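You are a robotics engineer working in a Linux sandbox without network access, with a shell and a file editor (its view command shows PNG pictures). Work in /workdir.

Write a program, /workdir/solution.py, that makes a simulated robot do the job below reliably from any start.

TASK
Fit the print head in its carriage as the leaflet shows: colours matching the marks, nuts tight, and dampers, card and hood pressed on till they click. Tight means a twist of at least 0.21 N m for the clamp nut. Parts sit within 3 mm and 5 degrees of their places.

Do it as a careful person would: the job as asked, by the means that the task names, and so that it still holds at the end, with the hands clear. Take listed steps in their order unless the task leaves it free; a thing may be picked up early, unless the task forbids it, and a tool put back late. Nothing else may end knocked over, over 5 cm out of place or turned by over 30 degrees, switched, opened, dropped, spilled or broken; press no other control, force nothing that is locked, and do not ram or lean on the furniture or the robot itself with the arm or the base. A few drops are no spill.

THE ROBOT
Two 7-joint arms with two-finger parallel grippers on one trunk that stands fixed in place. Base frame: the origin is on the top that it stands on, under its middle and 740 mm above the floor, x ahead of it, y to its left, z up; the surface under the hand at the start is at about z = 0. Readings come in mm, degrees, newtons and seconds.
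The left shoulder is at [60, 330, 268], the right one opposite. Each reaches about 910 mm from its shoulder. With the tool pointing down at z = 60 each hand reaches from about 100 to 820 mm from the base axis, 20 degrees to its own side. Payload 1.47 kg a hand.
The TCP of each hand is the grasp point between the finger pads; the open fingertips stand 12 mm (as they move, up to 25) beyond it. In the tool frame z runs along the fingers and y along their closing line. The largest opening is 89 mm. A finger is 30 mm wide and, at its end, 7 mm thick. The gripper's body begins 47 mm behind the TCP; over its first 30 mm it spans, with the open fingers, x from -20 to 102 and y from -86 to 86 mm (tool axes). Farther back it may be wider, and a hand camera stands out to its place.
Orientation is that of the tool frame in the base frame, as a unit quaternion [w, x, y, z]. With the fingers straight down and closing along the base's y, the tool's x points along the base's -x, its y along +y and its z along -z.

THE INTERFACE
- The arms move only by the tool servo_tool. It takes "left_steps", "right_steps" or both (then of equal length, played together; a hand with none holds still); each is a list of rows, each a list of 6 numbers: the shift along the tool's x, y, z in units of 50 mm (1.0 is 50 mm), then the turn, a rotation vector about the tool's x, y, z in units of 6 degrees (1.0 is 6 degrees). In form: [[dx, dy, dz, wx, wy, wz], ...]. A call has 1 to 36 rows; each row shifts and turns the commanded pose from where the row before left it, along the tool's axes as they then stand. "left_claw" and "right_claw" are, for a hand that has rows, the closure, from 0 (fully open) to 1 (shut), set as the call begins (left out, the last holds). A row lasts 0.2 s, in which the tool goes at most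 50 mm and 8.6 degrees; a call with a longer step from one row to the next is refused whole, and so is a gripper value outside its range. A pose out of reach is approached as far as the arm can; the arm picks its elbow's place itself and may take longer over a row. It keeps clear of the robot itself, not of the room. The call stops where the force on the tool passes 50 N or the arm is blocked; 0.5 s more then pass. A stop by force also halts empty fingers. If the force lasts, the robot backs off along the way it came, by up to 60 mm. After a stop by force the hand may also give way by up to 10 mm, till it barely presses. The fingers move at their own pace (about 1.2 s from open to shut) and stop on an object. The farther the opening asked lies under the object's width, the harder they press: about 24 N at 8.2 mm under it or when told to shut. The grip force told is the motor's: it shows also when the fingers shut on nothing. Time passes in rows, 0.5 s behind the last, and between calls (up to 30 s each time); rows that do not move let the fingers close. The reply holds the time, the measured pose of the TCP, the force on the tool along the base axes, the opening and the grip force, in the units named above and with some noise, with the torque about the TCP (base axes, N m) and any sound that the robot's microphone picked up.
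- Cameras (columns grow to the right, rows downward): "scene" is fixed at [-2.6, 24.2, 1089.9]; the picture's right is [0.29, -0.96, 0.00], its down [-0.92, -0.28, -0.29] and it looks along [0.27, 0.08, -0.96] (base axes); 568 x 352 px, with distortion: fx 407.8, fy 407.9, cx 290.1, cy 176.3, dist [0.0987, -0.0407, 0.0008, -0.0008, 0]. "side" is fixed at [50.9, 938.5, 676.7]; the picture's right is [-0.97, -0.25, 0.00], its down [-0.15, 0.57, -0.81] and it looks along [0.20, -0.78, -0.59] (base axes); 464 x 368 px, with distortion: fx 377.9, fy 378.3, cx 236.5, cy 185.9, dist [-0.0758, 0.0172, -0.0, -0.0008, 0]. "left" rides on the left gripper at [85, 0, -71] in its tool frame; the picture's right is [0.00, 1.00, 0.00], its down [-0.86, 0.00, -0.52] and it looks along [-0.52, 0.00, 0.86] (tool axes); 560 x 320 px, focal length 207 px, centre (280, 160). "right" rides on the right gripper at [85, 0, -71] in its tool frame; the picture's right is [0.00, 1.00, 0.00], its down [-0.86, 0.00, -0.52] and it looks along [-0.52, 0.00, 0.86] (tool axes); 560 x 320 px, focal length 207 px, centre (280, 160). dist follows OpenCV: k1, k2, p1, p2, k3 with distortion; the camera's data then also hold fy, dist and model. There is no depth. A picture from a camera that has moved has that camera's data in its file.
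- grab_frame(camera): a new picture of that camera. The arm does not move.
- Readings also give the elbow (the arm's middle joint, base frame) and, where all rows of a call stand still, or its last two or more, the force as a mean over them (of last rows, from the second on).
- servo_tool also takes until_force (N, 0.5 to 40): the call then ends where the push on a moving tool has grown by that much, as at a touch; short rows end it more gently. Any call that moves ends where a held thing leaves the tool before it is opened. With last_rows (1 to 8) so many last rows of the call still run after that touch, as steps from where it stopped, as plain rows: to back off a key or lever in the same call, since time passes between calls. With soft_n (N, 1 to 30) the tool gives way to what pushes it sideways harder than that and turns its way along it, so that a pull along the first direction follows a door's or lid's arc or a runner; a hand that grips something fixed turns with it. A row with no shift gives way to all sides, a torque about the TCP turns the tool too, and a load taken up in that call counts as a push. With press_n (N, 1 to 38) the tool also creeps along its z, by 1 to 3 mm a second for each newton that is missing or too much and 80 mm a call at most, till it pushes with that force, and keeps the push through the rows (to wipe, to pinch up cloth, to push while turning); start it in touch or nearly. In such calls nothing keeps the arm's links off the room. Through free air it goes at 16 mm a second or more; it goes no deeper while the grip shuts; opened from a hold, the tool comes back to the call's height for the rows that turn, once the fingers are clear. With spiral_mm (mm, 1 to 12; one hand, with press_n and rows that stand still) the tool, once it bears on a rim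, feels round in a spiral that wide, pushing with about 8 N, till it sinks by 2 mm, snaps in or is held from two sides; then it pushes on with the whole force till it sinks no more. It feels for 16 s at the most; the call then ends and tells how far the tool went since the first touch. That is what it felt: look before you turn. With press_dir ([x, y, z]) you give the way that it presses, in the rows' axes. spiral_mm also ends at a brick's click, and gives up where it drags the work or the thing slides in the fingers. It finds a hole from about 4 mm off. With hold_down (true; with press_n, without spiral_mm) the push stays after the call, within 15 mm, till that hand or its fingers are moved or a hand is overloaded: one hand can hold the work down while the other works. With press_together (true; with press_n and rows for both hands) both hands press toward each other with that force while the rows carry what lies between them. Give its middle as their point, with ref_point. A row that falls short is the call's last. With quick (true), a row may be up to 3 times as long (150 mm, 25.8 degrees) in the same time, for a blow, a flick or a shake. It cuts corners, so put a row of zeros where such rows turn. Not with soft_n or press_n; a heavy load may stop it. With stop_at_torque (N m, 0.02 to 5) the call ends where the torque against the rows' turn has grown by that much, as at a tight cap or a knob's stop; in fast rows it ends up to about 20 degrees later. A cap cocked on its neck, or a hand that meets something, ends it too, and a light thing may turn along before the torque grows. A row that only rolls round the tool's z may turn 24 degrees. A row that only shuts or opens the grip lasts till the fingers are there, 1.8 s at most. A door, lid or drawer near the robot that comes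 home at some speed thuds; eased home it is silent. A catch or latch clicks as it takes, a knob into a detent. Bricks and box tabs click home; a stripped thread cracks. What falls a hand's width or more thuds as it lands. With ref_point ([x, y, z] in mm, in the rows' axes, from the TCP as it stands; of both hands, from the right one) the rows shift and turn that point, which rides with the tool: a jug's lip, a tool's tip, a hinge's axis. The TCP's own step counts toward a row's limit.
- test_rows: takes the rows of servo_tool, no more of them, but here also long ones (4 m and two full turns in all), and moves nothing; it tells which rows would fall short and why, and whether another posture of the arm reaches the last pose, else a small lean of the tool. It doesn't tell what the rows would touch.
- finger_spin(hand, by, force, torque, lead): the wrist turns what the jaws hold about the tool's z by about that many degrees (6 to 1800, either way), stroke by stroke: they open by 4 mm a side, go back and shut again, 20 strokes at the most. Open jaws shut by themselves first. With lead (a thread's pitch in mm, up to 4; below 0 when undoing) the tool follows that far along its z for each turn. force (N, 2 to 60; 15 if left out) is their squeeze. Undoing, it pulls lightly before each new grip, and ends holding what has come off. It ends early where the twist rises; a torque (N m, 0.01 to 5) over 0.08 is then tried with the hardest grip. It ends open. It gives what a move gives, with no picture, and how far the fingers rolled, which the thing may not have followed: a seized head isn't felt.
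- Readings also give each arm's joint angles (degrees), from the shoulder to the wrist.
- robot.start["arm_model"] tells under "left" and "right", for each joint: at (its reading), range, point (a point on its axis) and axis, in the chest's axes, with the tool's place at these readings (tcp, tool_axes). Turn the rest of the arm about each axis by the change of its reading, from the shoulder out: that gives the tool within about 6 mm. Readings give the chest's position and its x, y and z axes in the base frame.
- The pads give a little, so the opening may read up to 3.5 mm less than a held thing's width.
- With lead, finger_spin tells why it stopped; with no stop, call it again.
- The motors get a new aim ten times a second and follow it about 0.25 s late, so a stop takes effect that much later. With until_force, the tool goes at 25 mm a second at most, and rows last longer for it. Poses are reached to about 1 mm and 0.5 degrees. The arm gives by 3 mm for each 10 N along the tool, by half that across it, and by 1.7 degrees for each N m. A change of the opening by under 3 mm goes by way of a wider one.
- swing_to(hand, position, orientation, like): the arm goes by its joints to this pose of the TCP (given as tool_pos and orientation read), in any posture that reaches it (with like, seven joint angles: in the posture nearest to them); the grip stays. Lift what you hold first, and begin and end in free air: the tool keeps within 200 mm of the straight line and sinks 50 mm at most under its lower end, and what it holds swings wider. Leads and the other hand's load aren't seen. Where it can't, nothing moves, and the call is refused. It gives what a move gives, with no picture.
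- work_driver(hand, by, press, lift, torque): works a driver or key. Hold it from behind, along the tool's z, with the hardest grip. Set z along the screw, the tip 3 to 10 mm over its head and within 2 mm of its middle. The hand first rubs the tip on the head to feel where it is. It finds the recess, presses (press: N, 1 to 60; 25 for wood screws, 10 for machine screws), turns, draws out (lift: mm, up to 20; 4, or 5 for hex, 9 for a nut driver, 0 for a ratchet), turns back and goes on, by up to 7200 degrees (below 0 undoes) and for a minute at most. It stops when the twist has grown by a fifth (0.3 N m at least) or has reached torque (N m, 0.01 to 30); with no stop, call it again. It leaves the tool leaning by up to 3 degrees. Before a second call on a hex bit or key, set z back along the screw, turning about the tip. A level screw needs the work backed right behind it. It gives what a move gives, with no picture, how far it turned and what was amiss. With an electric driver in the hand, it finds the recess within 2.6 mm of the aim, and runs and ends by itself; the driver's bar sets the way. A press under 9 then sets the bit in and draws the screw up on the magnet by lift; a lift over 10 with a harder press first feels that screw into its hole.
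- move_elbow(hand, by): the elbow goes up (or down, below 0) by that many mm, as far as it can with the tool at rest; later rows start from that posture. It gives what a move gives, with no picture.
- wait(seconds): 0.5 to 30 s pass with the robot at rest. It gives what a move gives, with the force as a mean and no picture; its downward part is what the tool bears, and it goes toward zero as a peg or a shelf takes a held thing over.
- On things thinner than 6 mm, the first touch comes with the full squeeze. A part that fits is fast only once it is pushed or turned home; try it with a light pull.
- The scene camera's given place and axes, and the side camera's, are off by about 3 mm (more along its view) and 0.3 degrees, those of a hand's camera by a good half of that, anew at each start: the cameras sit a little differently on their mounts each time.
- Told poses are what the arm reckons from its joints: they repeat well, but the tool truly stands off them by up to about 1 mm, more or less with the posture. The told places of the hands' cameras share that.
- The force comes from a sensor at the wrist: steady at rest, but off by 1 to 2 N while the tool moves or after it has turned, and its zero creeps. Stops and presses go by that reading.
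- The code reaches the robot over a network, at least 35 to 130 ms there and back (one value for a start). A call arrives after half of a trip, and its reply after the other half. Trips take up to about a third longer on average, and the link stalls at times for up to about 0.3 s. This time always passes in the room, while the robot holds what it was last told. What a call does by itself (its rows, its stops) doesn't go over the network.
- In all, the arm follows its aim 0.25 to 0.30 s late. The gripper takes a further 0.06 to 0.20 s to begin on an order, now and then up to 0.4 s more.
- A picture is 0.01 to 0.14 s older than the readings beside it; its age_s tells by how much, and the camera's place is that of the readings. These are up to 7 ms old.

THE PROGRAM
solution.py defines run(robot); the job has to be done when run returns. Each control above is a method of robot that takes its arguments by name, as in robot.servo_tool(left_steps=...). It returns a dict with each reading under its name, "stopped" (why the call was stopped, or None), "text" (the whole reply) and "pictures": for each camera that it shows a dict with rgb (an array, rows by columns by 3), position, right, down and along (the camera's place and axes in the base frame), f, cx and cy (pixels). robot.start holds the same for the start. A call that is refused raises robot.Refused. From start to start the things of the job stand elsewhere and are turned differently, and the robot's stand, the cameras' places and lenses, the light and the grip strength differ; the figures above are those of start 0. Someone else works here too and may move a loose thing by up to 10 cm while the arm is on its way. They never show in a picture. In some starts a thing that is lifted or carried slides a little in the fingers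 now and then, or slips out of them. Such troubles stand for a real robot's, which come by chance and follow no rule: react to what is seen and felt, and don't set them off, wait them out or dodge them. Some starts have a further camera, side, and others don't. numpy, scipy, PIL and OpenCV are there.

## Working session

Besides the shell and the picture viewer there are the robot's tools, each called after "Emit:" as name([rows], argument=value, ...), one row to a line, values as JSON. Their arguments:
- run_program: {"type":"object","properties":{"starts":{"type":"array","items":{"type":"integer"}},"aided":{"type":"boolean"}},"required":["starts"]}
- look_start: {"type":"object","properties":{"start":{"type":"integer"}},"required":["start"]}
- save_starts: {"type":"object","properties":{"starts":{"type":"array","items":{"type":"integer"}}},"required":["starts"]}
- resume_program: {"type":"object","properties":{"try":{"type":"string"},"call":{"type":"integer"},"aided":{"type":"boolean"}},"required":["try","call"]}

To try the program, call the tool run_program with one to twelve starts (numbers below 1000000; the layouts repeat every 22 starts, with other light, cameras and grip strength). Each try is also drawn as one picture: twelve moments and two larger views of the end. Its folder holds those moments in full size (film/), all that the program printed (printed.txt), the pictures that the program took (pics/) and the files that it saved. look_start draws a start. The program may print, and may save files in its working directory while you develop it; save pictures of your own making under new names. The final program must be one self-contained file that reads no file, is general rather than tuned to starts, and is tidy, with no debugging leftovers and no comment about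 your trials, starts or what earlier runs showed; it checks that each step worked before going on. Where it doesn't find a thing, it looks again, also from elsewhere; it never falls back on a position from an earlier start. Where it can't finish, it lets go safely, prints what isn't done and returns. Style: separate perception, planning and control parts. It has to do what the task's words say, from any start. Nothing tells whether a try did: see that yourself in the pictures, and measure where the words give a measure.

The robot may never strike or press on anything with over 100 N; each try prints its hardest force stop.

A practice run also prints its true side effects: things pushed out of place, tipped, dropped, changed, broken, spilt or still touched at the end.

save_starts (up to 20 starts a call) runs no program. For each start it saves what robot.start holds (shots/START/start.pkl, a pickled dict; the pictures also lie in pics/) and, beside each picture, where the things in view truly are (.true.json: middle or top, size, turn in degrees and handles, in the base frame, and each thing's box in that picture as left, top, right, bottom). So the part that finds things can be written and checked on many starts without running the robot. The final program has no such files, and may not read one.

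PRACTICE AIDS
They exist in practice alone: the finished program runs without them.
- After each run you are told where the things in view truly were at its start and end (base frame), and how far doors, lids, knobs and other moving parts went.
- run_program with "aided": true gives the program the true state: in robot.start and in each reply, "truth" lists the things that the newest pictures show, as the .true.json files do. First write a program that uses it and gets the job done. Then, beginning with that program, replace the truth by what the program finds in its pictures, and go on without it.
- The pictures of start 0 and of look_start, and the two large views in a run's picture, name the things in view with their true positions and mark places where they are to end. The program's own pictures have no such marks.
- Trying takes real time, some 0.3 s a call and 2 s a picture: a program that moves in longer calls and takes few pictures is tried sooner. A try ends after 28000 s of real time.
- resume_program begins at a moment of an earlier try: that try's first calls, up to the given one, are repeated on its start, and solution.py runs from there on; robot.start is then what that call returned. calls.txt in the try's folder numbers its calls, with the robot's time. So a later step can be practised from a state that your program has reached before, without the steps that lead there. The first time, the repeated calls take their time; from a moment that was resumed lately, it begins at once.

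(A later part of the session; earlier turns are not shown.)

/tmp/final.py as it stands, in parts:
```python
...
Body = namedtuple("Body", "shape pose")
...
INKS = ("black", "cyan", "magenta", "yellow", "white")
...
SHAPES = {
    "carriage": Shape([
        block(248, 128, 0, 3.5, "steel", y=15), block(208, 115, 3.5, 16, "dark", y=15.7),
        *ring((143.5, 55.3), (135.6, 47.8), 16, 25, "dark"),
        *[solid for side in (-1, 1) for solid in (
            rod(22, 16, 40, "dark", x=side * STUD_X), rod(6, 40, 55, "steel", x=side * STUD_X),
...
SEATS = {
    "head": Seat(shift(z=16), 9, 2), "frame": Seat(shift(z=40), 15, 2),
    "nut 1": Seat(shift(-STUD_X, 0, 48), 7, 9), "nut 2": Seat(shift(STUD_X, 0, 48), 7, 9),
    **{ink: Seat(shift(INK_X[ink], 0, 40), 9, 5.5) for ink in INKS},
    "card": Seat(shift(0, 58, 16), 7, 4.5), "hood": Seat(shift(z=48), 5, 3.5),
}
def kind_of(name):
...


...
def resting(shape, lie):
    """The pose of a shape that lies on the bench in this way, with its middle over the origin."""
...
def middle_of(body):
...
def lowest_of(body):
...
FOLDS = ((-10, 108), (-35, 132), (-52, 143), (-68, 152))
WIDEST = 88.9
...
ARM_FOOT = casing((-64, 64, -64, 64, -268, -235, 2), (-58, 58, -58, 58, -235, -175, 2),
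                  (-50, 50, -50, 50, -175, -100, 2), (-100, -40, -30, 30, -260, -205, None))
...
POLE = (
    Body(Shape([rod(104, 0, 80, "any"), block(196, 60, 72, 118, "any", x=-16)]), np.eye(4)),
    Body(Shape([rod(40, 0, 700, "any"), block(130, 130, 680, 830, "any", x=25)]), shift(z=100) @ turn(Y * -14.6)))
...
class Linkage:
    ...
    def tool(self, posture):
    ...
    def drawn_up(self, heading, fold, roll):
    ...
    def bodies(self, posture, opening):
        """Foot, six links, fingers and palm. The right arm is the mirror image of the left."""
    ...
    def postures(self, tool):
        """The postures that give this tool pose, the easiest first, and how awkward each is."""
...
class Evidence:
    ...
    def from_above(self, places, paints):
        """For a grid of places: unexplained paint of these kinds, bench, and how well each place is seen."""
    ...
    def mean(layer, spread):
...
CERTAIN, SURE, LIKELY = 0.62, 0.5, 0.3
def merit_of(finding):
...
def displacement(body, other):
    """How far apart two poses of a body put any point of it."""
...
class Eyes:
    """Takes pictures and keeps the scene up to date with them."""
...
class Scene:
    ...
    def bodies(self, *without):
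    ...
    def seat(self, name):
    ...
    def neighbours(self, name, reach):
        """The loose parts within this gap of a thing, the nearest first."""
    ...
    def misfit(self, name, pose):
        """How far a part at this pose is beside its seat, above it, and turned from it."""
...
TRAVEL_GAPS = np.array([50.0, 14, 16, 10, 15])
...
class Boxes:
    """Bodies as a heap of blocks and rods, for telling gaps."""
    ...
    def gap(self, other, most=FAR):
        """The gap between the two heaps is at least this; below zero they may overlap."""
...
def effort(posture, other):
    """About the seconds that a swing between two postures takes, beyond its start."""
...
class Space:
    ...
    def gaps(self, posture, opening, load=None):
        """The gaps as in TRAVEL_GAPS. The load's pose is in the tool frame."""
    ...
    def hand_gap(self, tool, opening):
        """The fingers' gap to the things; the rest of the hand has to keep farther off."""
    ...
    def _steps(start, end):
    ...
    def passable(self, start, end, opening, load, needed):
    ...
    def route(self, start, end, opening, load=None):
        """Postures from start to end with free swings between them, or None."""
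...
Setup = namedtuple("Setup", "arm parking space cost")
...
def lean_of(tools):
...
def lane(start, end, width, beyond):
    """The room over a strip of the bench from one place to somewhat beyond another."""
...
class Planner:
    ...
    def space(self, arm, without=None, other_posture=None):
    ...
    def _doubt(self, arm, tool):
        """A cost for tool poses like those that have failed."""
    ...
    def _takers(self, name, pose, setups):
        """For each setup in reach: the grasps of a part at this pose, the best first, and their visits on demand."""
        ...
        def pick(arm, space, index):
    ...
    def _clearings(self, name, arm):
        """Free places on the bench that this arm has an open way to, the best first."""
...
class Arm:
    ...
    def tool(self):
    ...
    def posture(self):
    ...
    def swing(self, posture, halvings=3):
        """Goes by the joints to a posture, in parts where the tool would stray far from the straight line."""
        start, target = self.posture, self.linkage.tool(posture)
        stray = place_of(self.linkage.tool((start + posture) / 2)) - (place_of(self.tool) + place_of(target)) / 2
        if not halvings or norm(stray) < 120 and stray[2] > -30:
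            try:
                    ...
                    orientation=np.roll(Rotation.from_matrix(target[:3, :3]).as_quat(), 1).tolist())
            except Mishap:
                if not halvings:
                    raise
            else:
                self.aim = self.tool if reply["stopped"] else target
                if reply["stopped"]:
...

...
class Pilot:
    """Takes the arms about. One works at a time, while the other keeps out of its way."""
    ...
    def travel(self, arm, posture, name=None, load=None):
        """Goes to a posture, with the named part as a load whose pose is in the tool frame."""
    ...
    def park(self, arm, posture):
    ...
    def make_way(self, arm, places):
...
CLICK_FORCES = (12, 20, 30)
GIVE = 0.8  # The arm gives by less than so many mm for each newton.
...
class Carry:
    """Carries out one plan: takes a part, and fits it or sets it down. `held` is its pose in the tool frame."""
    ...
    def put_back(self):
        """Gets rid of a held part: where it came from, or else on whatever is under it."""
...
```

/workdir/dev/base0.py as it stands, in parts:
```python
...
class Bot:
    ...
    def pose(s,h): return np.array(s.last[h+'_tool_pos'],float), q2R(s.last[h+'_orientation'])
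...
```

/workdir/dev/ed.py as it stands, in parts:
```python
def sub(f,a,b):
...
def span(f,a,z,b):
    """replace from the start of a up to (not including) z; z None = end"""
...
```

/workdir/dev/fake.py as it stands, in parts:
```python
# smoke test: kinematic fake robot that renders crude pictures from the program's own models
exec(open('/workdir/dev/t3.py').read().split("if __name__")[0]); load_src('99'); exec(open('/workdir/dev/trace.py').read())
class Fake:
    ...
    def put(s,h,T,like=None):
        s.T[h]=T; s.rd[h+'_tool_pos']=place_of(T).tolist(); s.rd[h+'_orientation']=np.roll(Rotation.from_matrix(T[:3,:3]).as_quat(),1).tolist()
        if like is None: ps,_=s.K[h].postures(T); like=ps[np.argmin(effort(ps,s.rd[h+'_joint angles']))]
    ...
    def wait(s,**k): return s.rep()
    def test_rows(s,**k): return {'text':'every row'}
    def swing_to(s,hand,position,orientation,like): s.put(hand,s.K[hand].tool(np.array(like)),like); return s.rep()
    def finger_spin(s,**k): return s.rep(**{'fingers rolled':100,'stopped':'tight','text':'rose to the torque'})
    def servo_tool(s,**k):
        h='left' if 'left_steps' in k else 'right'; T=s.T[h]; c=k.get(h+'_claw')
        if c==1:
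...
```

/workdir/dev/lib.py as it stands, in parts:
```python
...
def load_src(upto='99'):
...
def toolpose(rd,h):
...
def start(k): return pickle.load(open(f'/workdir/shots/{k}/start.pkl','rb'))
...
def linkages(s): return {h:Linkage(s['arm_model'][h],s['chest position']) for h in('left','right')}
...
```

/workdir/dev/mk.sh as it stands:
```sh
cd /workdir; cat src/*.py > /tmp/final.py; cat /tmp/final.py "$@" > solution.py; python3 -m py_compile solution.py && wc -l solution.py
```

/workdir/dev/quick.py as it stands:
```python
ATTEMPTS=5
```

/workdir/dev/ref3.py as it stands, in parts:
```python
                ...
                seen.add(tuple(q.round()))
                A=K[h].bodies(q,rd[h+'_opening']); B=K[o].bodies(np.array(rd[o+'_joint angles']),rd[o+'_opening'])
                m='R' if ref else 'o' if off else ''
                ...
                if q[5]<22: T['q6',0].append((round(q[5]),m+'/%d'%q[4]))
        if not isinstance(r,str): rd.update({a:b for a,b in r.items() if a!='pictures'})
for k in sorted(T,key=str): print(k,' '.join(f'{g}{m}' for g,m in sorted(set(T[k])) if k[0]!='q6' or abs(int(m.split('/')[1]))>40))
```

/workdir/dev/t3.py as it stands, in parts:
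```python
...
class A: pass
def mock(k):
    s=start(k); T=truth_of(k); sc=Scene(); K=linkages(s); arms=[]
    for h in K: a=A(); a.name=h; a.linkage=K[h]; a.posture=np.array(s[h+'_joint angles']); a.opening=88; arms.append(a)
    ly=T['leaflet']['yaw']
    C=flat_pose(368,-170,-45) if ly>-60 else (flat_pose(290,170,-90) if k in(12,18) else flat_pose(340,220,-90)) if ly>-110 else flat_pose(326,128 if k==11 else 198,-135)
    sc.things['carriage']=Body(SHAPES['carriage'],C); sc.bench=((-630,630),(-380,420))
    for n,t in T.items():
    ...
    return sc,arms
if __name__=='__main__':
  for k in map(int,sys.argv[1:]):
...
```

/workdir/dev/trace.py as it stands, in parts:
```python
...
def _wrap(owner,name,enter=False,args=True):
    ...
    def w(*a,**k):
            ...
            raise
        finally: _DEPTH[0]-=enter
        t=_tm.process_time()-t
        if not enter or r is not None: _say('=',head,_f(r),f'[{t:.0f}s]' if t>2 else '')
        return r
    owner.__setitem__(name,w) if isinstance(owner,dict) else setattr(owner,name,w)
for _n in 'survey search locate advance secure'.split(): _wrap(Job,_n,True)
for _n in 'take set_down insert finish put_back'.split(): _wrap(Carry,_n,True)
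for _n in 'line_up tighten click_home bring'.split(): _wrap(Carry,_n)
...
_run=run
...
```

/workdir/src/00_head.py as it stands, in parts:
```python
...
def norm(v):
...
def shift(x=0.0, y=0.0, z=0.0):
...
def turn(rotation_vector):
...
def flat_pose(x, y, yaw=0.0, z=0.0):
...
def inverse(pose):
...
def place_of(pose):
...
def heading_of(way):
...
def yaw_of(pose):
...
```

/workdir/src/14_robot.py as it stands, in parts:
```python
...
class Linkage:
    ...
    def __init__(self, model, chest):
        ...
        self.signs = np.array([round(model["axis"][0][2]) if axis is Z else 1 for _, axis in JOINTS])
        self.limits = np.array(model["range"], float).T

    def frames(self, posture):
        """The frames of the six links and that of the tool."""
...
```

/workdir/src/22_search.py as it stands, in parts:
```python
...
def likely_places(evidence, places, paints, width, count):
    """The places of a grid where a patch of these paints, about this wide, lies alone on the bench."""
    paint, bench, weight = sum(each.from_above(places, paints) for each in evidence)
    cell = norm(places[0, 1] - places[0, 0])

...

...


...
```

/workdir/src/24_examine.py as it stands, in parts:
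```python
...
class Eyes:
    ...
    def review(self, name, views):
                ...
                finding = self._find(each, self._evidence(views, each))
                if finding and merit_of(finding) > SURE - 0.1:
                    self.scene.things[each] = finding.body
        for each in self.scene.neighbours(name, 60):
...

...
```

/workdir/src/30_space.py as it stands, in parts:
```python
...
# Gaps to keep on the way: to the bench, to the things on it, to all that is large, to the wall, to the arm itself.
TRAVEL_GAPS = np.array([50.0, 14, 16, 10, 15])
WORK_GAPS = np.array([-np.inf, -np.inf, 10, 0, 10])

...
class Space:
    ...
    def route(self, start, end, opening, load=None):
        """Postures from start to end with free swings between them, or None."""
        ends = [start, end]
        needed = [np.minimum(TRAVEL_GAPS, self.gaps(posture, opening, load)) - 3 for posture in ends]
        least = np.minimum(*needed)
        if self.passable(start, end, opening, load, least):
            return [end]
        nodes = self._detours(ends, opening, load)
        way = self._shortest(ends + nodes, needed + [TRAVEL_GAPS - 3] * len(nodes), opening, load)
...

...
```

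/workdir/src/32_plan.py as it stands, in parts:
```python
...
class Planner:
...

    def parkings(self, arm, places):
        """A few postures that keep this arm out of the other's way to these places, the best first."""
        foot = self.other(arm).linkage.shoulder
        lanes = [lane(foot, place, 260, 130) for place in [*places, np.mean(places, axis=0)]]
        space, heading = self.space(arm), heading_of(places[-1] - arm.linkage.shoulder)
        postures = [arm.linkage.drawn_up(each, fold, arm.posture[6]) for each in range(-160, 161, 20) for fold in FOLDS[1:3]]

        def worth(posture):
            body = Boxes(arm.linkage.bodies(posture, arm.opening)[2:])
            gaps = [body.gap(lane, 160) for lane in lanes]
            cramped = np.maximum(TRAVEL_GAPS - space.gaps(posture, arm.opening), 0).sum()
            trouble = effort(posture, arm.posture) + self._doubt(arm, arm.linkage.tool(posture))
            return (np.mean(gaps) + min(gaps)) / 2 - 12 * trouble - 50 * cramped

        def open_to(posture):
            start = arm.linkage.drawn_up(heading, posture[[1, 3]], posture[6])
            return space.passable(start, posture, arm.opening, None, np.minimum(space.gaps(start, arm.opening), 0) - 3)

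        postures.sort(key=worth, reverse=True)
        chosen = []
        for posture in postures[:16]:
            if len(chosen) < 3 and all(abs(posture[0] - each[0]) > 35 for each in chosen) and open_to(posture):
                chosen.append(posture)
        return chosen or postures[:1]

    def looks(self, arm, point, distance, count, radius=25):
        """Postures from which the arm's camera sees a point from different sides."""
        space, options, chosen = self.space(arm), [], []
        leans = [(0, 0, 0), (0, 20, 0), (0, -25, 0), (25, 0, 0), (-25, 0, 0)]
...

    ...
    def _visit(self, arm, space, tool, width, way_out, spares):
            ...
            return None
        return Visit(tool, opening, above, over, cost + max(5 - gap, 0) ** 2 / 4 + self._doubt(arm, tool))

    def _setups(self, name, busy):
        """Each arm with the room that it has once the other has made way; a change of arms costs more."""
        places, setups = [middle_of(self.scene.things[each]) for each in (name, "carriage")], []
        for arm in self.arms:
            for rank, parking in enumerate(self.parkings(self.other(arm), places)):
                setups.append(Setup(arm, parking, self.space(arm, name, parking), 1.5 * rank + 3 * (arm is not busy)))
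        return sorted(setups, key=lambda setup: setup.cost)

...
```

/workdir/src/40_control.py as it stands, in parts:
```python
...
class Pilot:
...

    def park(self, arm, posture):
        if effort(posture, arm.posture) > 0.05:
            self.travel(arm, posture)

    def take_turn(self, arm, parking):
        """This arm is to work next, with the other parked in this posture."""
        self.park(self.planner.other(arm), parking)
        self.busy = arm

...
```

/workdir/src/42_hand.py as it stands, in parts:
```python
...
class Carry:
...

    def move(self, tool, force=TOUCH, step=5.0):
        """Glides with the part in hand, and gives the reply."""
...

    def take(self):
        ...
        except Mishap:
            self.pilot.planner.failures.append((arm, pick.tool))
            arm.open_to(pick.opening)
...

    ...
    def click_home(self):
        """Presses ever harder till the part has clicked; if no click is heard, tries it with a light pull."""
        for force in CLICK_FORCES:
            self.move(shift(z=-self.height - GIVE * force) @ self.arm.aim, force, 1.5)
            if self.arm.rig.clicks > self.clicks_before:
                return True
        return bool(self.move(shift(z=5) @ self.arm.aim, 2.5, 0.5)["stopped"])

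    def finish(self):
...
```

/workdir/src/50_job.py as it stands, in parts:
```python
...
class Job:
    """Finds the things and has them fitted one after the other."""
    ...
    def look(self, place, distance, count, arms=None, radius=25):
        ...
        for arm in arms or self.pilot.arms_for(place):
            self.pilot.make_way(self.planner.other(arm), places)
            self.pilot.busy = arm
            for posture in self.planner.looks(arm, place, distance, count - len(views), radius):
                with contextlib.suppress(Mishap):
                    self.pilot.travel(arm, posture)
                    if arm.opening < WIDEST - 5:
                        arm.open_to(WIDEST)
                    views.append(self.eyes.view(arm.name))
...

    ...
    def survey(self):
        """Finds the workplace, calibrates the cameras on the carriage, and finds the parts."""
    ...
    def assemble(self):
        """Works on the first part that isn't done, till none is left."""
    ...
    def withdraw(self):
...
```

```bash
cd /workdir && export OMP_NUM_THREADS=1 OPENBLAS_NUM_THREADS=1 && python3 - <<'E'
exec(open('/workdir/dev/ed.py').read())
sub('24','''                if finding and merit_of(finding) > SURE - 0.1:
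''','''                if finding and merit_of(finding) > (SURE - 0.1 if displacement(finding.body, body) < 250 else CERTAIN):
''')
sub('22','''    paint, bench, weight = sum(each.from_above(places, paints) for each in evidence)
''','''    paint, bench, weight = sum((each.from_above(places, paints) for each in evidence), np.zeros((3, *places.shape[:2])))
''')
sub('42','''        """Presses ever harder till the part has clicked; if no click is heard, tries it with a light pull."""
        for force in CLICK_FORCES:
            self.move(shift(z=-self.height - GIVE * force) @ self.arm.aim, force, 1.5)
            if self.arm.rig.clicks > self.clicks_before:
                return True
        return bool(self.move(shift(z=5) @ self.arm.aim, 2.5, 0.5)["stopped"])
''','''        """Presses ever harder till the part has clicked; if no click is heard, tries it with a light pull."""
        for force in CLICK_FORCES:
            if not self.clicked():
                self.move(shift(z=-self.height - GIVE * force) @ self.arm.aim, force, 1.5)
        return self.clicked() or bool(self.move(shift(z=5) @ self.arm.aim, 2.5, 0.5)["stopped"])
''')
sub('42','''    def move(self, tool''','''    def clicked(self):
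        return self.arm.rig.clicks > self.clicks_before

    def move(self, tool''')
sub('30','''TRAVEL_GAPS = np.array([50.0, 14, 16, 10, 15])
WORK_GAPS = np.array([-np.inf, -np.inf, 10, 0, 10])''','''TRAVEL_GAPS = np.array([50.0, 14, 16, 10, 26])
WORK_GAPS = np.array([-np.inf, -np.inf, 10, 0, 22])''')
sub('30','''        least = np.minimum(*needed)
''','''        least = np.minimum(*needed)
        if needed[1][2] < 0:
            return None
''')
sub('32','''+ self._doubt(arm, tool))

    def _setups''','''+ self._doubt(arm, above))

    def _setups''')
sub('42','failures.append((arm, pick.tool))','failures.append((arm, pick.above))')
E
cat > dev/mc.py <<'E'
# Monte Carlo of planning and piloting with perfect eyes.  usage: mc.py seeds...  (seed<22: the real layout)
exec(open('/workdir/dev/t3.py').read().split("if __name__")[0]); load_src('99')
import io,os,re
def world(seed):
    k=seed%22; sc,_=mock(k)
    if seed<22: return sc
    R=np.random.default_rng(seed); C=sc.carriage; pool={n:[] for n in SEATS}
    for j in range(22):
        o,_=mock(j)
        if norm(place_of(o.carriage)-place_of(C))<80 and abs(yaw_of(o.carriage)-yaw_of(C))<1:
            for n in SEATS: pool[n].append(middle_of(o.things[n])+place_of(C)-place_of(o.carriage))
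    small=[p for n in SEATS if n not in('head','frame','hood') for p in pool[n]]; big=[p for n in('head','frame','hood') for p in pool[n]]
    for n in SEATS: del sc.things[n]
    feet=[Body(ARM_FOOT,shift(60,s*330,268)) for s in(-1,1)]
    for n in sorted(SEATS,key=lambda n:n not in('head','frame','hood')):
        while 1:
            P=big if n in('head','frame','hood') else small; p=P[R.integers(len(P))][:2]+R.normal(0,30,2); sh=SHAPES[kind_of(n)]
            lie=[(0,90,0),(90,0,0)][int(R.random()<.3)] if n in INKS and R.random()<.07 else (0,0,0)
            b=Body(sh,flat_pose(*p,R.uniform(-180,180))@resting(sh,lie))
            if Boxes([b]).gap(Boxes(sc.bodies()))>12 and Boxes([b]).gap(Boxes([*feet,POLE[0]]),50)>45: break
        sc.things[n]=b
    return sc
class Fake:
    class Refused(Exception): pass
    def __init__(s,seed):
        s.start=start(seed%22); s.rd={a:b for a,b in s.start.items() if a!='pictures'}; s.sc=world(seed); s.K=linkages(s.start); s.T={h:toolpose(s.rd,h) for h in s.K}; s.held={}; s.t=0; s.n=0; s.notes=[]
    def rep(s,**k): return {**s.rd,'stopped':None,'text':'rose to the torque','heard':'snap',**k}
    def put(s,h,T,like=None):
        s.T[h]=T; s.rd[h+'_tool_pos']=place_of(T).tolist(); s.rd[h+'_orientation']=np.roll(Rotation.from_matrix(T[:3,:3]).as_quat(),1).tolist()
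        if like is None:
            ps,_=s.K[h].postures(T); like=ps[np.argmin(np.linalg.norm(ps-s.rd[h+'_joint angles'],axis=1))] if len(ps) else s.rd[h+'_joint angles']
        s.rd[h+'_joint angles']=list(like)
        if h in s.held: n,p=s.held[h]; s.sc.things[n]=Body(s.sc.things[n].shape,T@p)
    def wait(s,**k): return s.rep()
    def test_rows(s,**k): return {'text':'every row'}
    def swing_to(s,hand,position,orientation,like):
        h=hand; o='left' if h=='right' else 'right'; q=np.array(like); A=s.K[h].bodies(q,s.rd[h+'_opening']); B=s.K[o].bodies(np.array(s.rd[o+'_joint angles']),s.rd[o+'_opening'])
        why='other' if Boxes(A[2:]).gap(Boxes(B))<9 else 'self' if Boxes(A[6:]).gap(Boxes(A[:4]))<17 else 'q6' if -6<q[5]<5 else None
        if why: s.notes.append('R'+why); raise s.Refused(why)
        if q[5]<0: s.notes.append('flip')
        s.t+=1.3+effort(q,s.rd[h+'_joint angles']); s.n+=1; s.put(h,s.K[h].tool(q),like); return s.rep()
    def finger_spin(s,**k): return s.rep()
    def servo_tool(s,**k):
        h='left' if 'left_steps' in k else 'right'; T=s.T[h]; c=k.get(h+'_claw')
        if c==1:
            n=s.name; s.held[h]=(n,inverse(T)@s.sc.things[n].pose); s.rd[h+'_opening']=s.width
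        elif c is not None: s.held.pop(h,0); s.rd[h+'_opening']=(1-c)*WIDEST
        for r in k[h+'_steps']: T=T@shift(*np.multiply(r[:3],50))@turn(np.multiply(r[3:],6))
        s.put(h,T)
        if h in s.held:
            n=s.held[h][0]; a,z,_=s.sc.misfit(n,s.sc.things[n].pose); z=z if a<5 else lowest_of(s.sc.things[n])
            if z<-1: s.put(h,shift(z=-z)@T); return s.rep(stopped='touch')
        return s.rep()
def trial(seed,verbose=False):
    global job,F
    F=f=Fake(seed); W=f.sc; moves=[]
    def know(e,*a): e.scene.things.update({n:b for n,b in W.things.items() if n not in e.scene.things}); return True
    def wp(e,v): e.scene.things.update({n:W.things[n] for n in('carriage','leaflet')}); e.scene.bench=W.bench; return True
    def review(e,n,v):
        if len(v)<2: f.notes.append(f'views{len(v)}')
        e.scene.things[n]=W.things[n]; return len(v)>0
    Eyes.view=lambda e,c:type('V',(),{'camera':c}); Eyes.find_workplace=wp; Eyes.calibrate=Eyes.find_surroundings=Eyes.slid=lambda *a:None; Eyes.find_missing=know; Eyes.review=review
    Eyes.follow=lambda e,n,v:W.things[n]; Eyes.just_gripped=lambda e,n,v,h,t:W.things[n]; Eyes.carriage_in=lambda e,*a:W.carriage
    if not hasattr(Carry,'_run'): Carry._run=Carry.run
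    def crun(c):
        p=c.plan; f.name=p.name; f.width=p.grasp.width; d=c.scene.misfit(p.name,p.target)[0]<1
        if not d or p.cost>12: moves.append(f"{p.name[:2]}{'' if d else '>'}{p.arm.name[0].upper()}{p.cost:.0f}")
        if verbose: print('carry',p.name,p.arm.name,round(p.cost,1),d)
        c._run()
    Carry.run=crun
    t=time.process_time(); out=io.StringIO(); job=Job(f); res='ok'
    with contextlib.redirect_stdout(sys.stdout if verbose else out):
        try: job.survey(); job.assemble()
        except Mishap as e: res='FAIL '+str(e)
        job.withdraw()
    cnt=lambda l:' '.join(f'{k}*{v}' if v>1 else k for k,v in Counter(l).items())
    print(seed,res,f'sw{f.n}/{f.t:.0f}s cpu{time.process_time()-t:.0f}',*moves,cnt(f.notes),cnt('['+l[14:-1][-28:]+']' for l in out.getvalue().splitlines()),flush=True)
if __name__=='__main__':
    ATTEMPTS=6
    for a in sys.argv[1:]:
        if a.isdigit(): trial(int(a),'v' in sys.argv)
E
cat > dev/mc.sh <<'E'
cd /workdir; export OMP_NUM_THREADS=1 OPENBLAS_NUM_THREADS=1
(python3 dev/mc.py $(seq $1 2 $2) > /tmp/mc1.txt 2>&1 & python3 dev/mc.py $(seq $(($1+1)) 2 $2) > /tmp/mc2.txt 2>&1; wait)
cat /tmp/mc1.txt /tmp/mc2.txt | sort -n > /tmp/mc.txt; grep -v "cpu[0-9]* *$" /tmp/mc.txt; grep -c " ok " /tmp/mc.txt; grep -o "sw[0-9]*/[0-9]*" /tmp/mc.txt | tr -d sw | awk -F/ '{a+=$1;b+=$2}END{print a/NR,b/NR}'
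E
time sh dev/mc.sh 0 21
```

```text
0 ok sw90/234s cpu30 ye>R8 flip*13 Rq6*6 [swing_to was refused: q6]*2
1 ok sw72/192s cpu28 ma>R11  [there is no free way]
2 ok sw83/217s cpu27 ma>R2 ma>R13 wh>R9 flip*2 
4 FAIL the head could not be fitted sw67/159s cpu19 heL12 heL16 heL16 he>L8 flip*26 Rq6*18 [swing_to was refused: q6]*6
5 ok sw77/199s cpu24 he>R13  
6 FAIL the nut 2 could not be fitted sw99/257s cpu16 nuL15 nuL15 nuL15 nuL15 nuL16 nuL16 flip*24 Rq6*18 [swing_to was refused: q6]*6
7 FAIL the yellow could not be fitted sw119/297s cpu28 ye>L3 ye>L16 ye>L16 ye>L16 ye>L17 ye>L18 flip*36 Rq6*22 [swing_to was refused: q6]*6
8 FAIL the nut 1 could not be fitted sw113/263s cpu26 nuL12 nuL13 nuL13 nuL13 nuL13 flip*36 Rq6*18 [swing_to was refused: q6]*6
10 ok sw146/382s cpu49 cyL17 cyL18 cy>L9 cyL16 flip*22 Rq6*12 [swing_to was refused: q6]*4
11 ok sw94/240s cpu44 wh>R11  [there is no free way]
12 ok sw106/277s cpu31 heL16 cyL12 flip*13 Rq6*6 [swing_to was refused: q6]*2 [there is no free way]
13 ok sw190/468s cpu96 nu>R8 cy>L17 cy>L17 maL13 maL15 ma>R5 ma>R5 ye>R5 ye>L16 flip*36 Rq6*12 Rself*4 Rother*4 [swing_to was refused: q6]*3 [swing_to was refused: self] [swing_to was refused: other]
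14 ok sw85/223s cpu33 nu>R9 ye>R6  
15 ok sw108/258s cpu53 nu>R12 nu>R12 wh>L7 caR13 Rother*4 flip*7 [swing_to was refused: other]
17 ok sw79/203s cpu31 bl>R7  
18 ok sw72/178s cpu16 flip 
19 ok sw85/224s cpu29 nu>R13  
20 ok sw78/199s cpu41 he>L10 he>L11 he>L8  [there is no free way]*4
18
93 237.091
real	6m31.321s
user	11m20.255s
sys	0m0.296s
```

```bash
cd /workdir && export OMP_NUM_THREADS=1 OPENBLAS_NUM_THREADS=1 && python3 - <<'E'
exec(open('/workdir/dev/ed.py').read())
sub('14','''        self.limits = np.array(model["range"], float).T
''','''        self.limits = np.array(model["range"], float).T
        self.limits[0, 5] = 5  # The wrist stays bent one way: stretched out, it loses an axis.
''')
sub('40','''    def park(self, arm, posture):
        if effort(posture, arm.posture) > 0.05:
            self.travel(arm, posture)
''','''    def park(self, arm, posture):
        """Where the other arm bars the way to the parking posture, that one draws back first."""
        if effort(posture, arm.posture) > 0.1:
            if self.planner.space(arm).route(arm.posture, posture, arm.opening) is None:
                other = self.planner.other(arm)
                self.travel(other, self.planner.retreat(other))
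            self.travel(arm, posture)
''')
sub('32','''    def looks(self''','''    def retreat(self, arm):
        """The parking posture that is the farthest from the other arm."""
        return self.parkings(arm, [arm.linkage.shoulder * (1, 0.7, 0) + 150 * side * X for side in (-1, 1)])[0]

    def looks(self''')
sub('32','''        for arm in self.arms:
            for rank, parking in enumerate(self.parkings(self.other(arm), places)):
                setups.append(Setup(arm, parking, self.space(arm, name, parking), 1.5 * rank + 3 * (arm is not busy)))
''','''        for arm, other in itertools.permutations(self.arms):
            parkings = self.parkings(other, places)
            if arm is busy:
                parkings = [other.posture, *(each for each in parkings if effort(each, other.posture) > 0.1)]
            for rank, parking in enumerate(parkings[:3]):
                setups.append(Setup(arm, parking, self.space(arm, name, parking), 1.5 * rank + 3 * (arm is not busy)))
''')
sub('50','''            self.pilot.make_way(self.planner.other(arm), places)
            self.pilot.busy = arm
''','''            with contextlib.suppress(Mishap):
                self.pilot.make_way(self.planner.other(arm), places)
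            self.pilot.busy = arm
''')
E
time sh dev/mc.sh 0 21
```

```text
0 ok sw70/187s cpu23 heL13 ye>R8  
1 ok sw69/185s cpu20 ma>R11  
2 ok sw82/211s cpu27 ma>R2 ma>R17 wh>R9  
4 ok sw76/195s cpu18 he>L9  
5 ok sw72/183s cpu20 he>R13  
7 ok sw86/221s cpu19 heL12 ye>R7 ye>L15  
8 ok sw99/256s cpu44 cy>L9 ma>L3 ma>L18 wh>R5  
10 ok sw79/231s cpu19 heL15  
11 ok sw84/221s cpu42 wh>R11  
13 ok sw109/287s cpu41 heR12 nu>R8 cy>L3 cy>L18 ye>R5 ye>L16  
14 ok sw84/227s cpu30 nu>R9 ye>R6  
15 ok sw100/246s cpu59 nu>R12 nu>R12 wh>L7 ca>L9 Rother*4 [swing_to was refused: other]
17 ok sw75/191s cpu28 bl>R5  
19 ok sw83/222s cpu35 nu>R9  
20 ok sw72/189s cpu24 he>R13  
22
79.4091 208.045
real	5m15.908s
user	9m20.194s
sys	0m0.349s
```

```bash
cd /workdir && time sh dev/mc.sh 22 87
```

```text
Still running in the background as job /tmp/bash_jobs.1000/d2ffebeefae2 (pid 5611).
```

```bash
cat /tmp/bash_jobs.1000/d2ffebeefae2/stdout
```

```text
22 ok sw76/205s cpu18 ma>L12  
24 ok sw74/189s cpu21 ma>R4  
26 ok sw73/193s cpu15 cy>L10  
28 ok sw96/239s cpu53 cy>R6 ma>R7 wh>R8  
29 ok sw76/194s cpu21 ho>R12  
30 ok sw108/287s cpu55 nu>L13 ma>R4 wh>L5  
31 ok sw91/230s cpu24 cy>R4 cy>L16 ye>L6 ye>L17  
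32 ok sw81/212s cpu23 bl>L9 cy>R8  
33 ok sw91/242s cpu42 wh>R9  
35 ok sw96/241s cpu49 ma>R6 wh>R5  
36 ok sw92/242s cpu35 nu>R7 bl>L10  
37 ok sw97/256s cpu44 bl>L15 cy>L18  
38 ok sw73/198s cpu20 nu>R11  
39 ok sw95/243s cpu38 bl>L7 bl>L19 ma>L6  
41 ok sw89/228s cpu35 cy>L8 yeR12  
42 ok sw73/178s cpu19 cy>R12  
43 ok sw78/194s cpu24 cyR14 ma>R11  
46 ok sw73/182s cpu33 ye>R5 wh>R4  
48 ok sw86/220s cpu23 cy>L20  
49 ok sw71/182s cpu21 ma>R11  
50 ok sw79/199s cpu21 nuL13 ye>L18  
52 ok sw98/244s cpu50 ye>R14  
53 ok sw72/196s cpu18 fr>L18 ca>R5  
54 ok sw72/191s cpu16 bl>L3 bl>L17 hoL12  
56 ok sw92/241s cpu27 frR13  
57 ok sw82/213s cpu47 nu>R7 nu>L13 nu>L11  
58 ok sw81/201s cpu38 wh>R8 ca>R6  
59 ok sw133/374s cpu82 ma>L13 ma>L15 wh>L4 wh>L16 ca>L8 ca>L8 ca>L8 Rother*8 [swing_to was refused: other]*2
61 ok sw84/234s cpu40 cy>L6 ma>R8  
63 ok sw78/204s cpu35 ca>R6  
64 ok sw72/185s cpu23 ma>R5  
65 FAIL the frame could not be fitted sw45/103s cpu14  [ is no way to take the frame]*6
71 ok sw65/170s cpu15 frL14  
74 ok sw78/204s cpu33 wh>R7  
77 ok sw91/243s cpu39 nu>L12 cy>L6  
79 ok sw79/203s cpu30 nu>L7  
80 ok sw87/231s cpu29 nu>L10  
81 ok sw83/217s cpu32 cy>L10 caL12  
83 ok sw84/204s cpu38 nu>L10 cy>R4  
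84 ok sw87/232s cpu28 ho>L12  
85 ok sw84/218s cpu72 nu>L11 bl>R8 cy>L8  
86 ok sw88/219s cpu27 cy>R4 cy>R17 wh>R11  
65
78.1515 204.167
```

```bash
cd /workdir && export OMP_NUM_THREADS=1 OPENBLAS_NUM_THREADS=1 && cat > /tmp/a.py <<'E'
exec(open('/workdir/dev/mc.py').read().split("if __name__=='__main__':\n    ATT")[0]); ATTEMPTS=1
trial(65)
sc=job.scene; P=job.planner
for n,b in sc.things.items(): print(n,middle_of(b).round(),round(yaw_of(b.pose)),end='; ')
print(sc.neighbours('frame',45))
st=P._setups('frame',job.pilot.busy)
for t in P._takers('frame',sc.things['frame'].pose,st):
    v=[(i,t.visit(i)) for i in range(len(t.grasps.cost))]; v=[(i,x) for i,x in v if x]
    print(t.setup.arm.name,t.setup.parking[:2],len(t.grasps.cost),len(v),[(round(lean_of(x.tool)),round(x.cost),round(t.grasps.cost[i])) for i,x in v[:6]])
E
python3 /tmp/a.py & cat > /tmp/b.py <<'E'
exec(open('/workdir/dev/mc.py').read().split("if __name__=='__main__':\n    ATT")[0])
o=Pilot._follow
def fo(arm,way):
    q0=arm.posture
    try: return o(arm,way)
    except Mishap as e:
        S=job.planner.space(arm); print(e,arm.name,'other',job.planner.other(arm).posture.round())
        for q in [q0,*way]: print(q.round(),S.gaps(q,arm.opening).round())
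        print([round(S.gaps(q,arm.opening)[2]) for q in S._steps(q0,way[0])])
        raise
Pilot._follow=staticmethod(fo)
trial(15)
E
python3 /tmp/b.py; wait
```

```text
65 FAIL the frame could not be fitted sw25/65s cpu5  [ is no way to take the frame]
carriage [ 379. -159.   28.] -45; leaflet [670. -38. 104.] -42; peg board [ 580. -346.    8.] -45; head [ 368. -170.   32.] -45; frame [  59. -183.    6.] 180; hood [186. -54.  19.] -18; nut 1 [ 491. -121.   10.] -115; nut 2 [ 568. -170.   10.] 166; black [ 681. -539.   20.] -141; cyan [ 308. -259.   20.] -20; magenta [ 588. -511.   20.] -108; yellow [ 301. -386.   15.] 141; white [ 459. -440.   20.] 86; card [ 343. -407.   23.] 130; []
left [  0. -52.] 22 0 []
left [-40. -35.] 22 0 []
left [160. -52.] 22 10 [(0, 5, 6), (0, 5, 6), (0, 3, 7), (0, 3, 7), (0, 3, 7), (0, 3, 7)]
right [ 20. -35.] 22 0 []
right [ 80. -52.] 22 0 []
15 ok sw100/246s cpu63 nu>R12 nu>R12 wh>L7 ca>L9 Rother*4 [[75. 57.  4. 42. -3. 81. 48.] [.] [219.  40.  23.  40.  40.] [.] [219.  40.   5.  40.  40.] [21, 22, 24, 21, 22, 14, 6, 5] [swing_to was refused: other]
```

```bash
cd /workdir && export OMP_NUM_THREADS=1 OPENBLAS_NUM_THREADS=1 && cat >> /tmp/a.py <<'E'
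tk=P._takers('frame',sc.things['frame'].pose,st)
print([P._clearings('frame',a) for a in P.arms])
t=tk[2]; arm,_,S,_=t.setup
for tg in [sc.seat('frame')]+[flat_pose(*p[:2],0) for p in P._clearings('frame',arm)]:
    tool=tg@t.grasps.pose[0]; ps,cs=arm.linkage.postures(tool); print(S.hand_gap(tool,60),[S.gaps(p,60).round() for p in ps[:9:3]])
E
python3 /tmp/a.py | tail -7
```

```text
right [ 80. -52.] 22 0 []
[[array([266.29, 134.06,   0.  ]), array([351.15, 134.06,   0.  ]), array([ 160.23, -226.57,    0.  ]), array([181.44,  91.63,   0.  ])], [array([308.72, 134.06,   0.  ]), array([223.87, 134.06,   0.  ]), array([266.29, 218.91,   0.  ]), array([160.23, 197.7 ,   0.  ])]]
8.000000001983025 [array([42.,  8., 40., 40., 40.]), array([42.,  8., 40., 40., 40.]), array([42.,  8., 40., 40., 40.])]
12 [array([ 2., 40., 40., 40., 40.]), array([ 2., 40., 40., 40., 40.]), array([ 2., 40., 40., 40., 40.])]
12 [array([ 2., 40., 40., 40., 40.]), array([ 2., 40., 40., 40., 40.]), array([ 2., 40., 40., 40., 40.])]
12 [array([ 2., 40., 24., 40., 40.]), array([ 2., 40., 23., 40., 40.]), array([ 2., 40., 25., 40., 40.])]
12 [array([ 2., 38., 40., 40., 40.]), array([ 2., 38., 40., 40., 40.]), array([ 2., 38., 40., 40., 40.])]
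```

```bash
cd /workdir && export OMP_NUM_THREADS=1 OPENBLAS_NUM_THREADS=1 && python3 - <<'E'
exec(open('/workdir/dev/ed.py').read())
sub('30','''        ends = [start, end]
        needed = [np.minimum(TRAVEL_GAPS, self.gaps(posture, opening, load)) - 3 for posture in ends]
        least = np.minimum(*needed)
        if needed[1][2] < 0:
            return None
''','''        if self.gaps(end, opening)[2] < WORK_GAPS[2] - 2:
            return None
        ends = [start, end]
        needed = [np.minimum(TRAVEL_GAPS, self.gaps(posture, opening, load)) - 3 for posture in ends]
        least = np.minimum(*needed)
''')
span('32','    def parkings(self','    def retreat(self','''    def parkings(self, arm, places):
        """A few postures that keep this arm out of the other's way to these places, the best first."""
        own, other = arm.linkage, self.other(arm).linkage
        lanes = [lane(other.shoulder, place, 260, 130) for place in [*places, np.mean(places, axis=0)]]
        turned_away = other.drawn_up(heading_of(other.shoulder - own.shoulder), FOLDS[1], 0)
        space_now, space = self.space(arm), self.space(arm, other_posture=turned_away)
        postures = [own.drawn_up(each, fold, arm.posture[6]) for each in range(-160, 161, 20) for fold in FOLDS[1:3]]

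        def worth(posture):
            body = Boxes(own.bodies(posture, arm.opening)[2:])
            gaps = [body.gap(each, 160) for each in lanes]
            cramped = np.maximum(TRAVEL_GAPS - space.gaps(posture, arm.opening), 0).sum()
            barred = (space_now.gaps(posture, arm.opening) < TRAVEL_GAPS).any()
            trouble = effort(posture, arm.posture) + 3 * barred + self._doubt(arm, own.tool(posture))
            return (np.mean(gaps) + min(gaps)) / 2 - 12 * trouble - 50 * cramped

        def open_to(posture):
            start = own.drawn_up(heading_of(places[-1] - own.shoulder), posture[[1, 3]], posture[6])
            return space.passable(start, posture, arm.opening, None, np.minimum(space.gaps(start, arm.opening), 0) - 3)

        postures.sort(key=worth, reverse=True)
        chosen = []
        for posture in postures[:16]:
            if len(chosen) < 3 and all(abs(posture[0] - each[0]) > 35 for each in chosen) and open_to(posture):
                chosen.append(posture)
        return chosen or postures[:1]

''')
E
python3 dev/mc.py 65 15 & python3 dev/mc.py 59; wait
```

```text
65 ok sw84/226s cpu28 frL13 ye>R5 ye>R13  
59 ok sw133/374s cpu85 ma>L13 ma>L15 wh>L4 wh>L16 ca>L8 ca>L8 ca>L8 Rother*8 [swing_to was refused: other]*2
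15 ok sw94/238s cpu58 nu>R12 wh>L7 ca>L9  
```

```bash
cd /workdir && export OMP_NUM_THREADS=1 OPENBLAS_NUM_THREADS=1 && sed -i 's/trial(15)/trial(59,True)/; s/S.gaps(q,arm.opening).round())/S.gaps(q,arm.opening).round(),arm.opening)/' /tmp/b.py; python3 /tmp/b.py | tail -22
```

```text
carry white left 16.1 False
carry white left 3.7 True
carry card left 7.8 False
swing_to was refused: other left other [ 20. -35.   0. 132.   0.  83. 152.]
[  57.   16.   43.  125.  -36.   38. -108.] [87. 40.  1. 40. 40.] 12.0
[ 61.  22.  44. 114. -15.  56. -82.] [87. 40.  0. 40. 40.] 12.0
[  50.  -52.    0.  143.    0.   89. -108.] [219.  40.  40.  40.  40.] 12.0
[  0.   5.   3. 131. -21.  46. -72.] [87. 40. 40. 40. 40.] 12.0
[1, 1, 0, 0, 0, 0, 0, 1, 2, 2, 4, 5, 6, 5, 5, 4, 3, 2, 1, 0]
Trying again: swing_to was refused: other.
carry card left 7.8 False
swing_to was refused: other left other [ 20. -35.   0. 132.   0.  83. 152.]
[  57.   16.   43.  125.  -36.   38. -108.] [87. 40.  1. 40. 40.] 12.0
[ 60.  22.  44. 114. -15.  56. -82.] [87. 40. -1. 40. 40.] 12.0
[  49.  -68.    0.  152.    0.   96. -108.] [219.  40.  40.  40.  40.] 12.0
[  0.  12.   1. 121. -12.  59. -36.] [87. 40. 40. 40. 40.] 12.0
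[1, 1, 0, 0, 0, 0, 0, 0, 1, 2, 3, 5, 5, 4, 4, 2, 1, 1, 0, -1]
Trying again: swing_to was refused: other.
carry card left 7.8 False
carry card left 2.0 True
carry hood left 2.5 True
59 ok sw133/374s cpu84 ma>L13 ma>L15 wh>L4 wh>L16 ca>L8 ca>L8 ca>L8 Rother*8 
```

```bash
cd /workdir && export OMP_NUM_THREADS=1 OPENBLAS_NUM_THREADS=1 && python3 - <<'E'
exec(open('/workdir/dev/ed.py').read())
sub('42','''        except Mishap:
            self.put_back()
            raise

    @property''','''        finally:
            self.put_back()

    @property''')
sub('dev/trace.py',"'take set_down insert finish put_back'","'take set_down insert finish'")
E
sh dev/mk.sh dev/trace.py dev/quick.py; (sh dev/mc.sh 88 175 > /tmp/mcout.txt 2>&1 &)
```

```text
2227 solution.py
```

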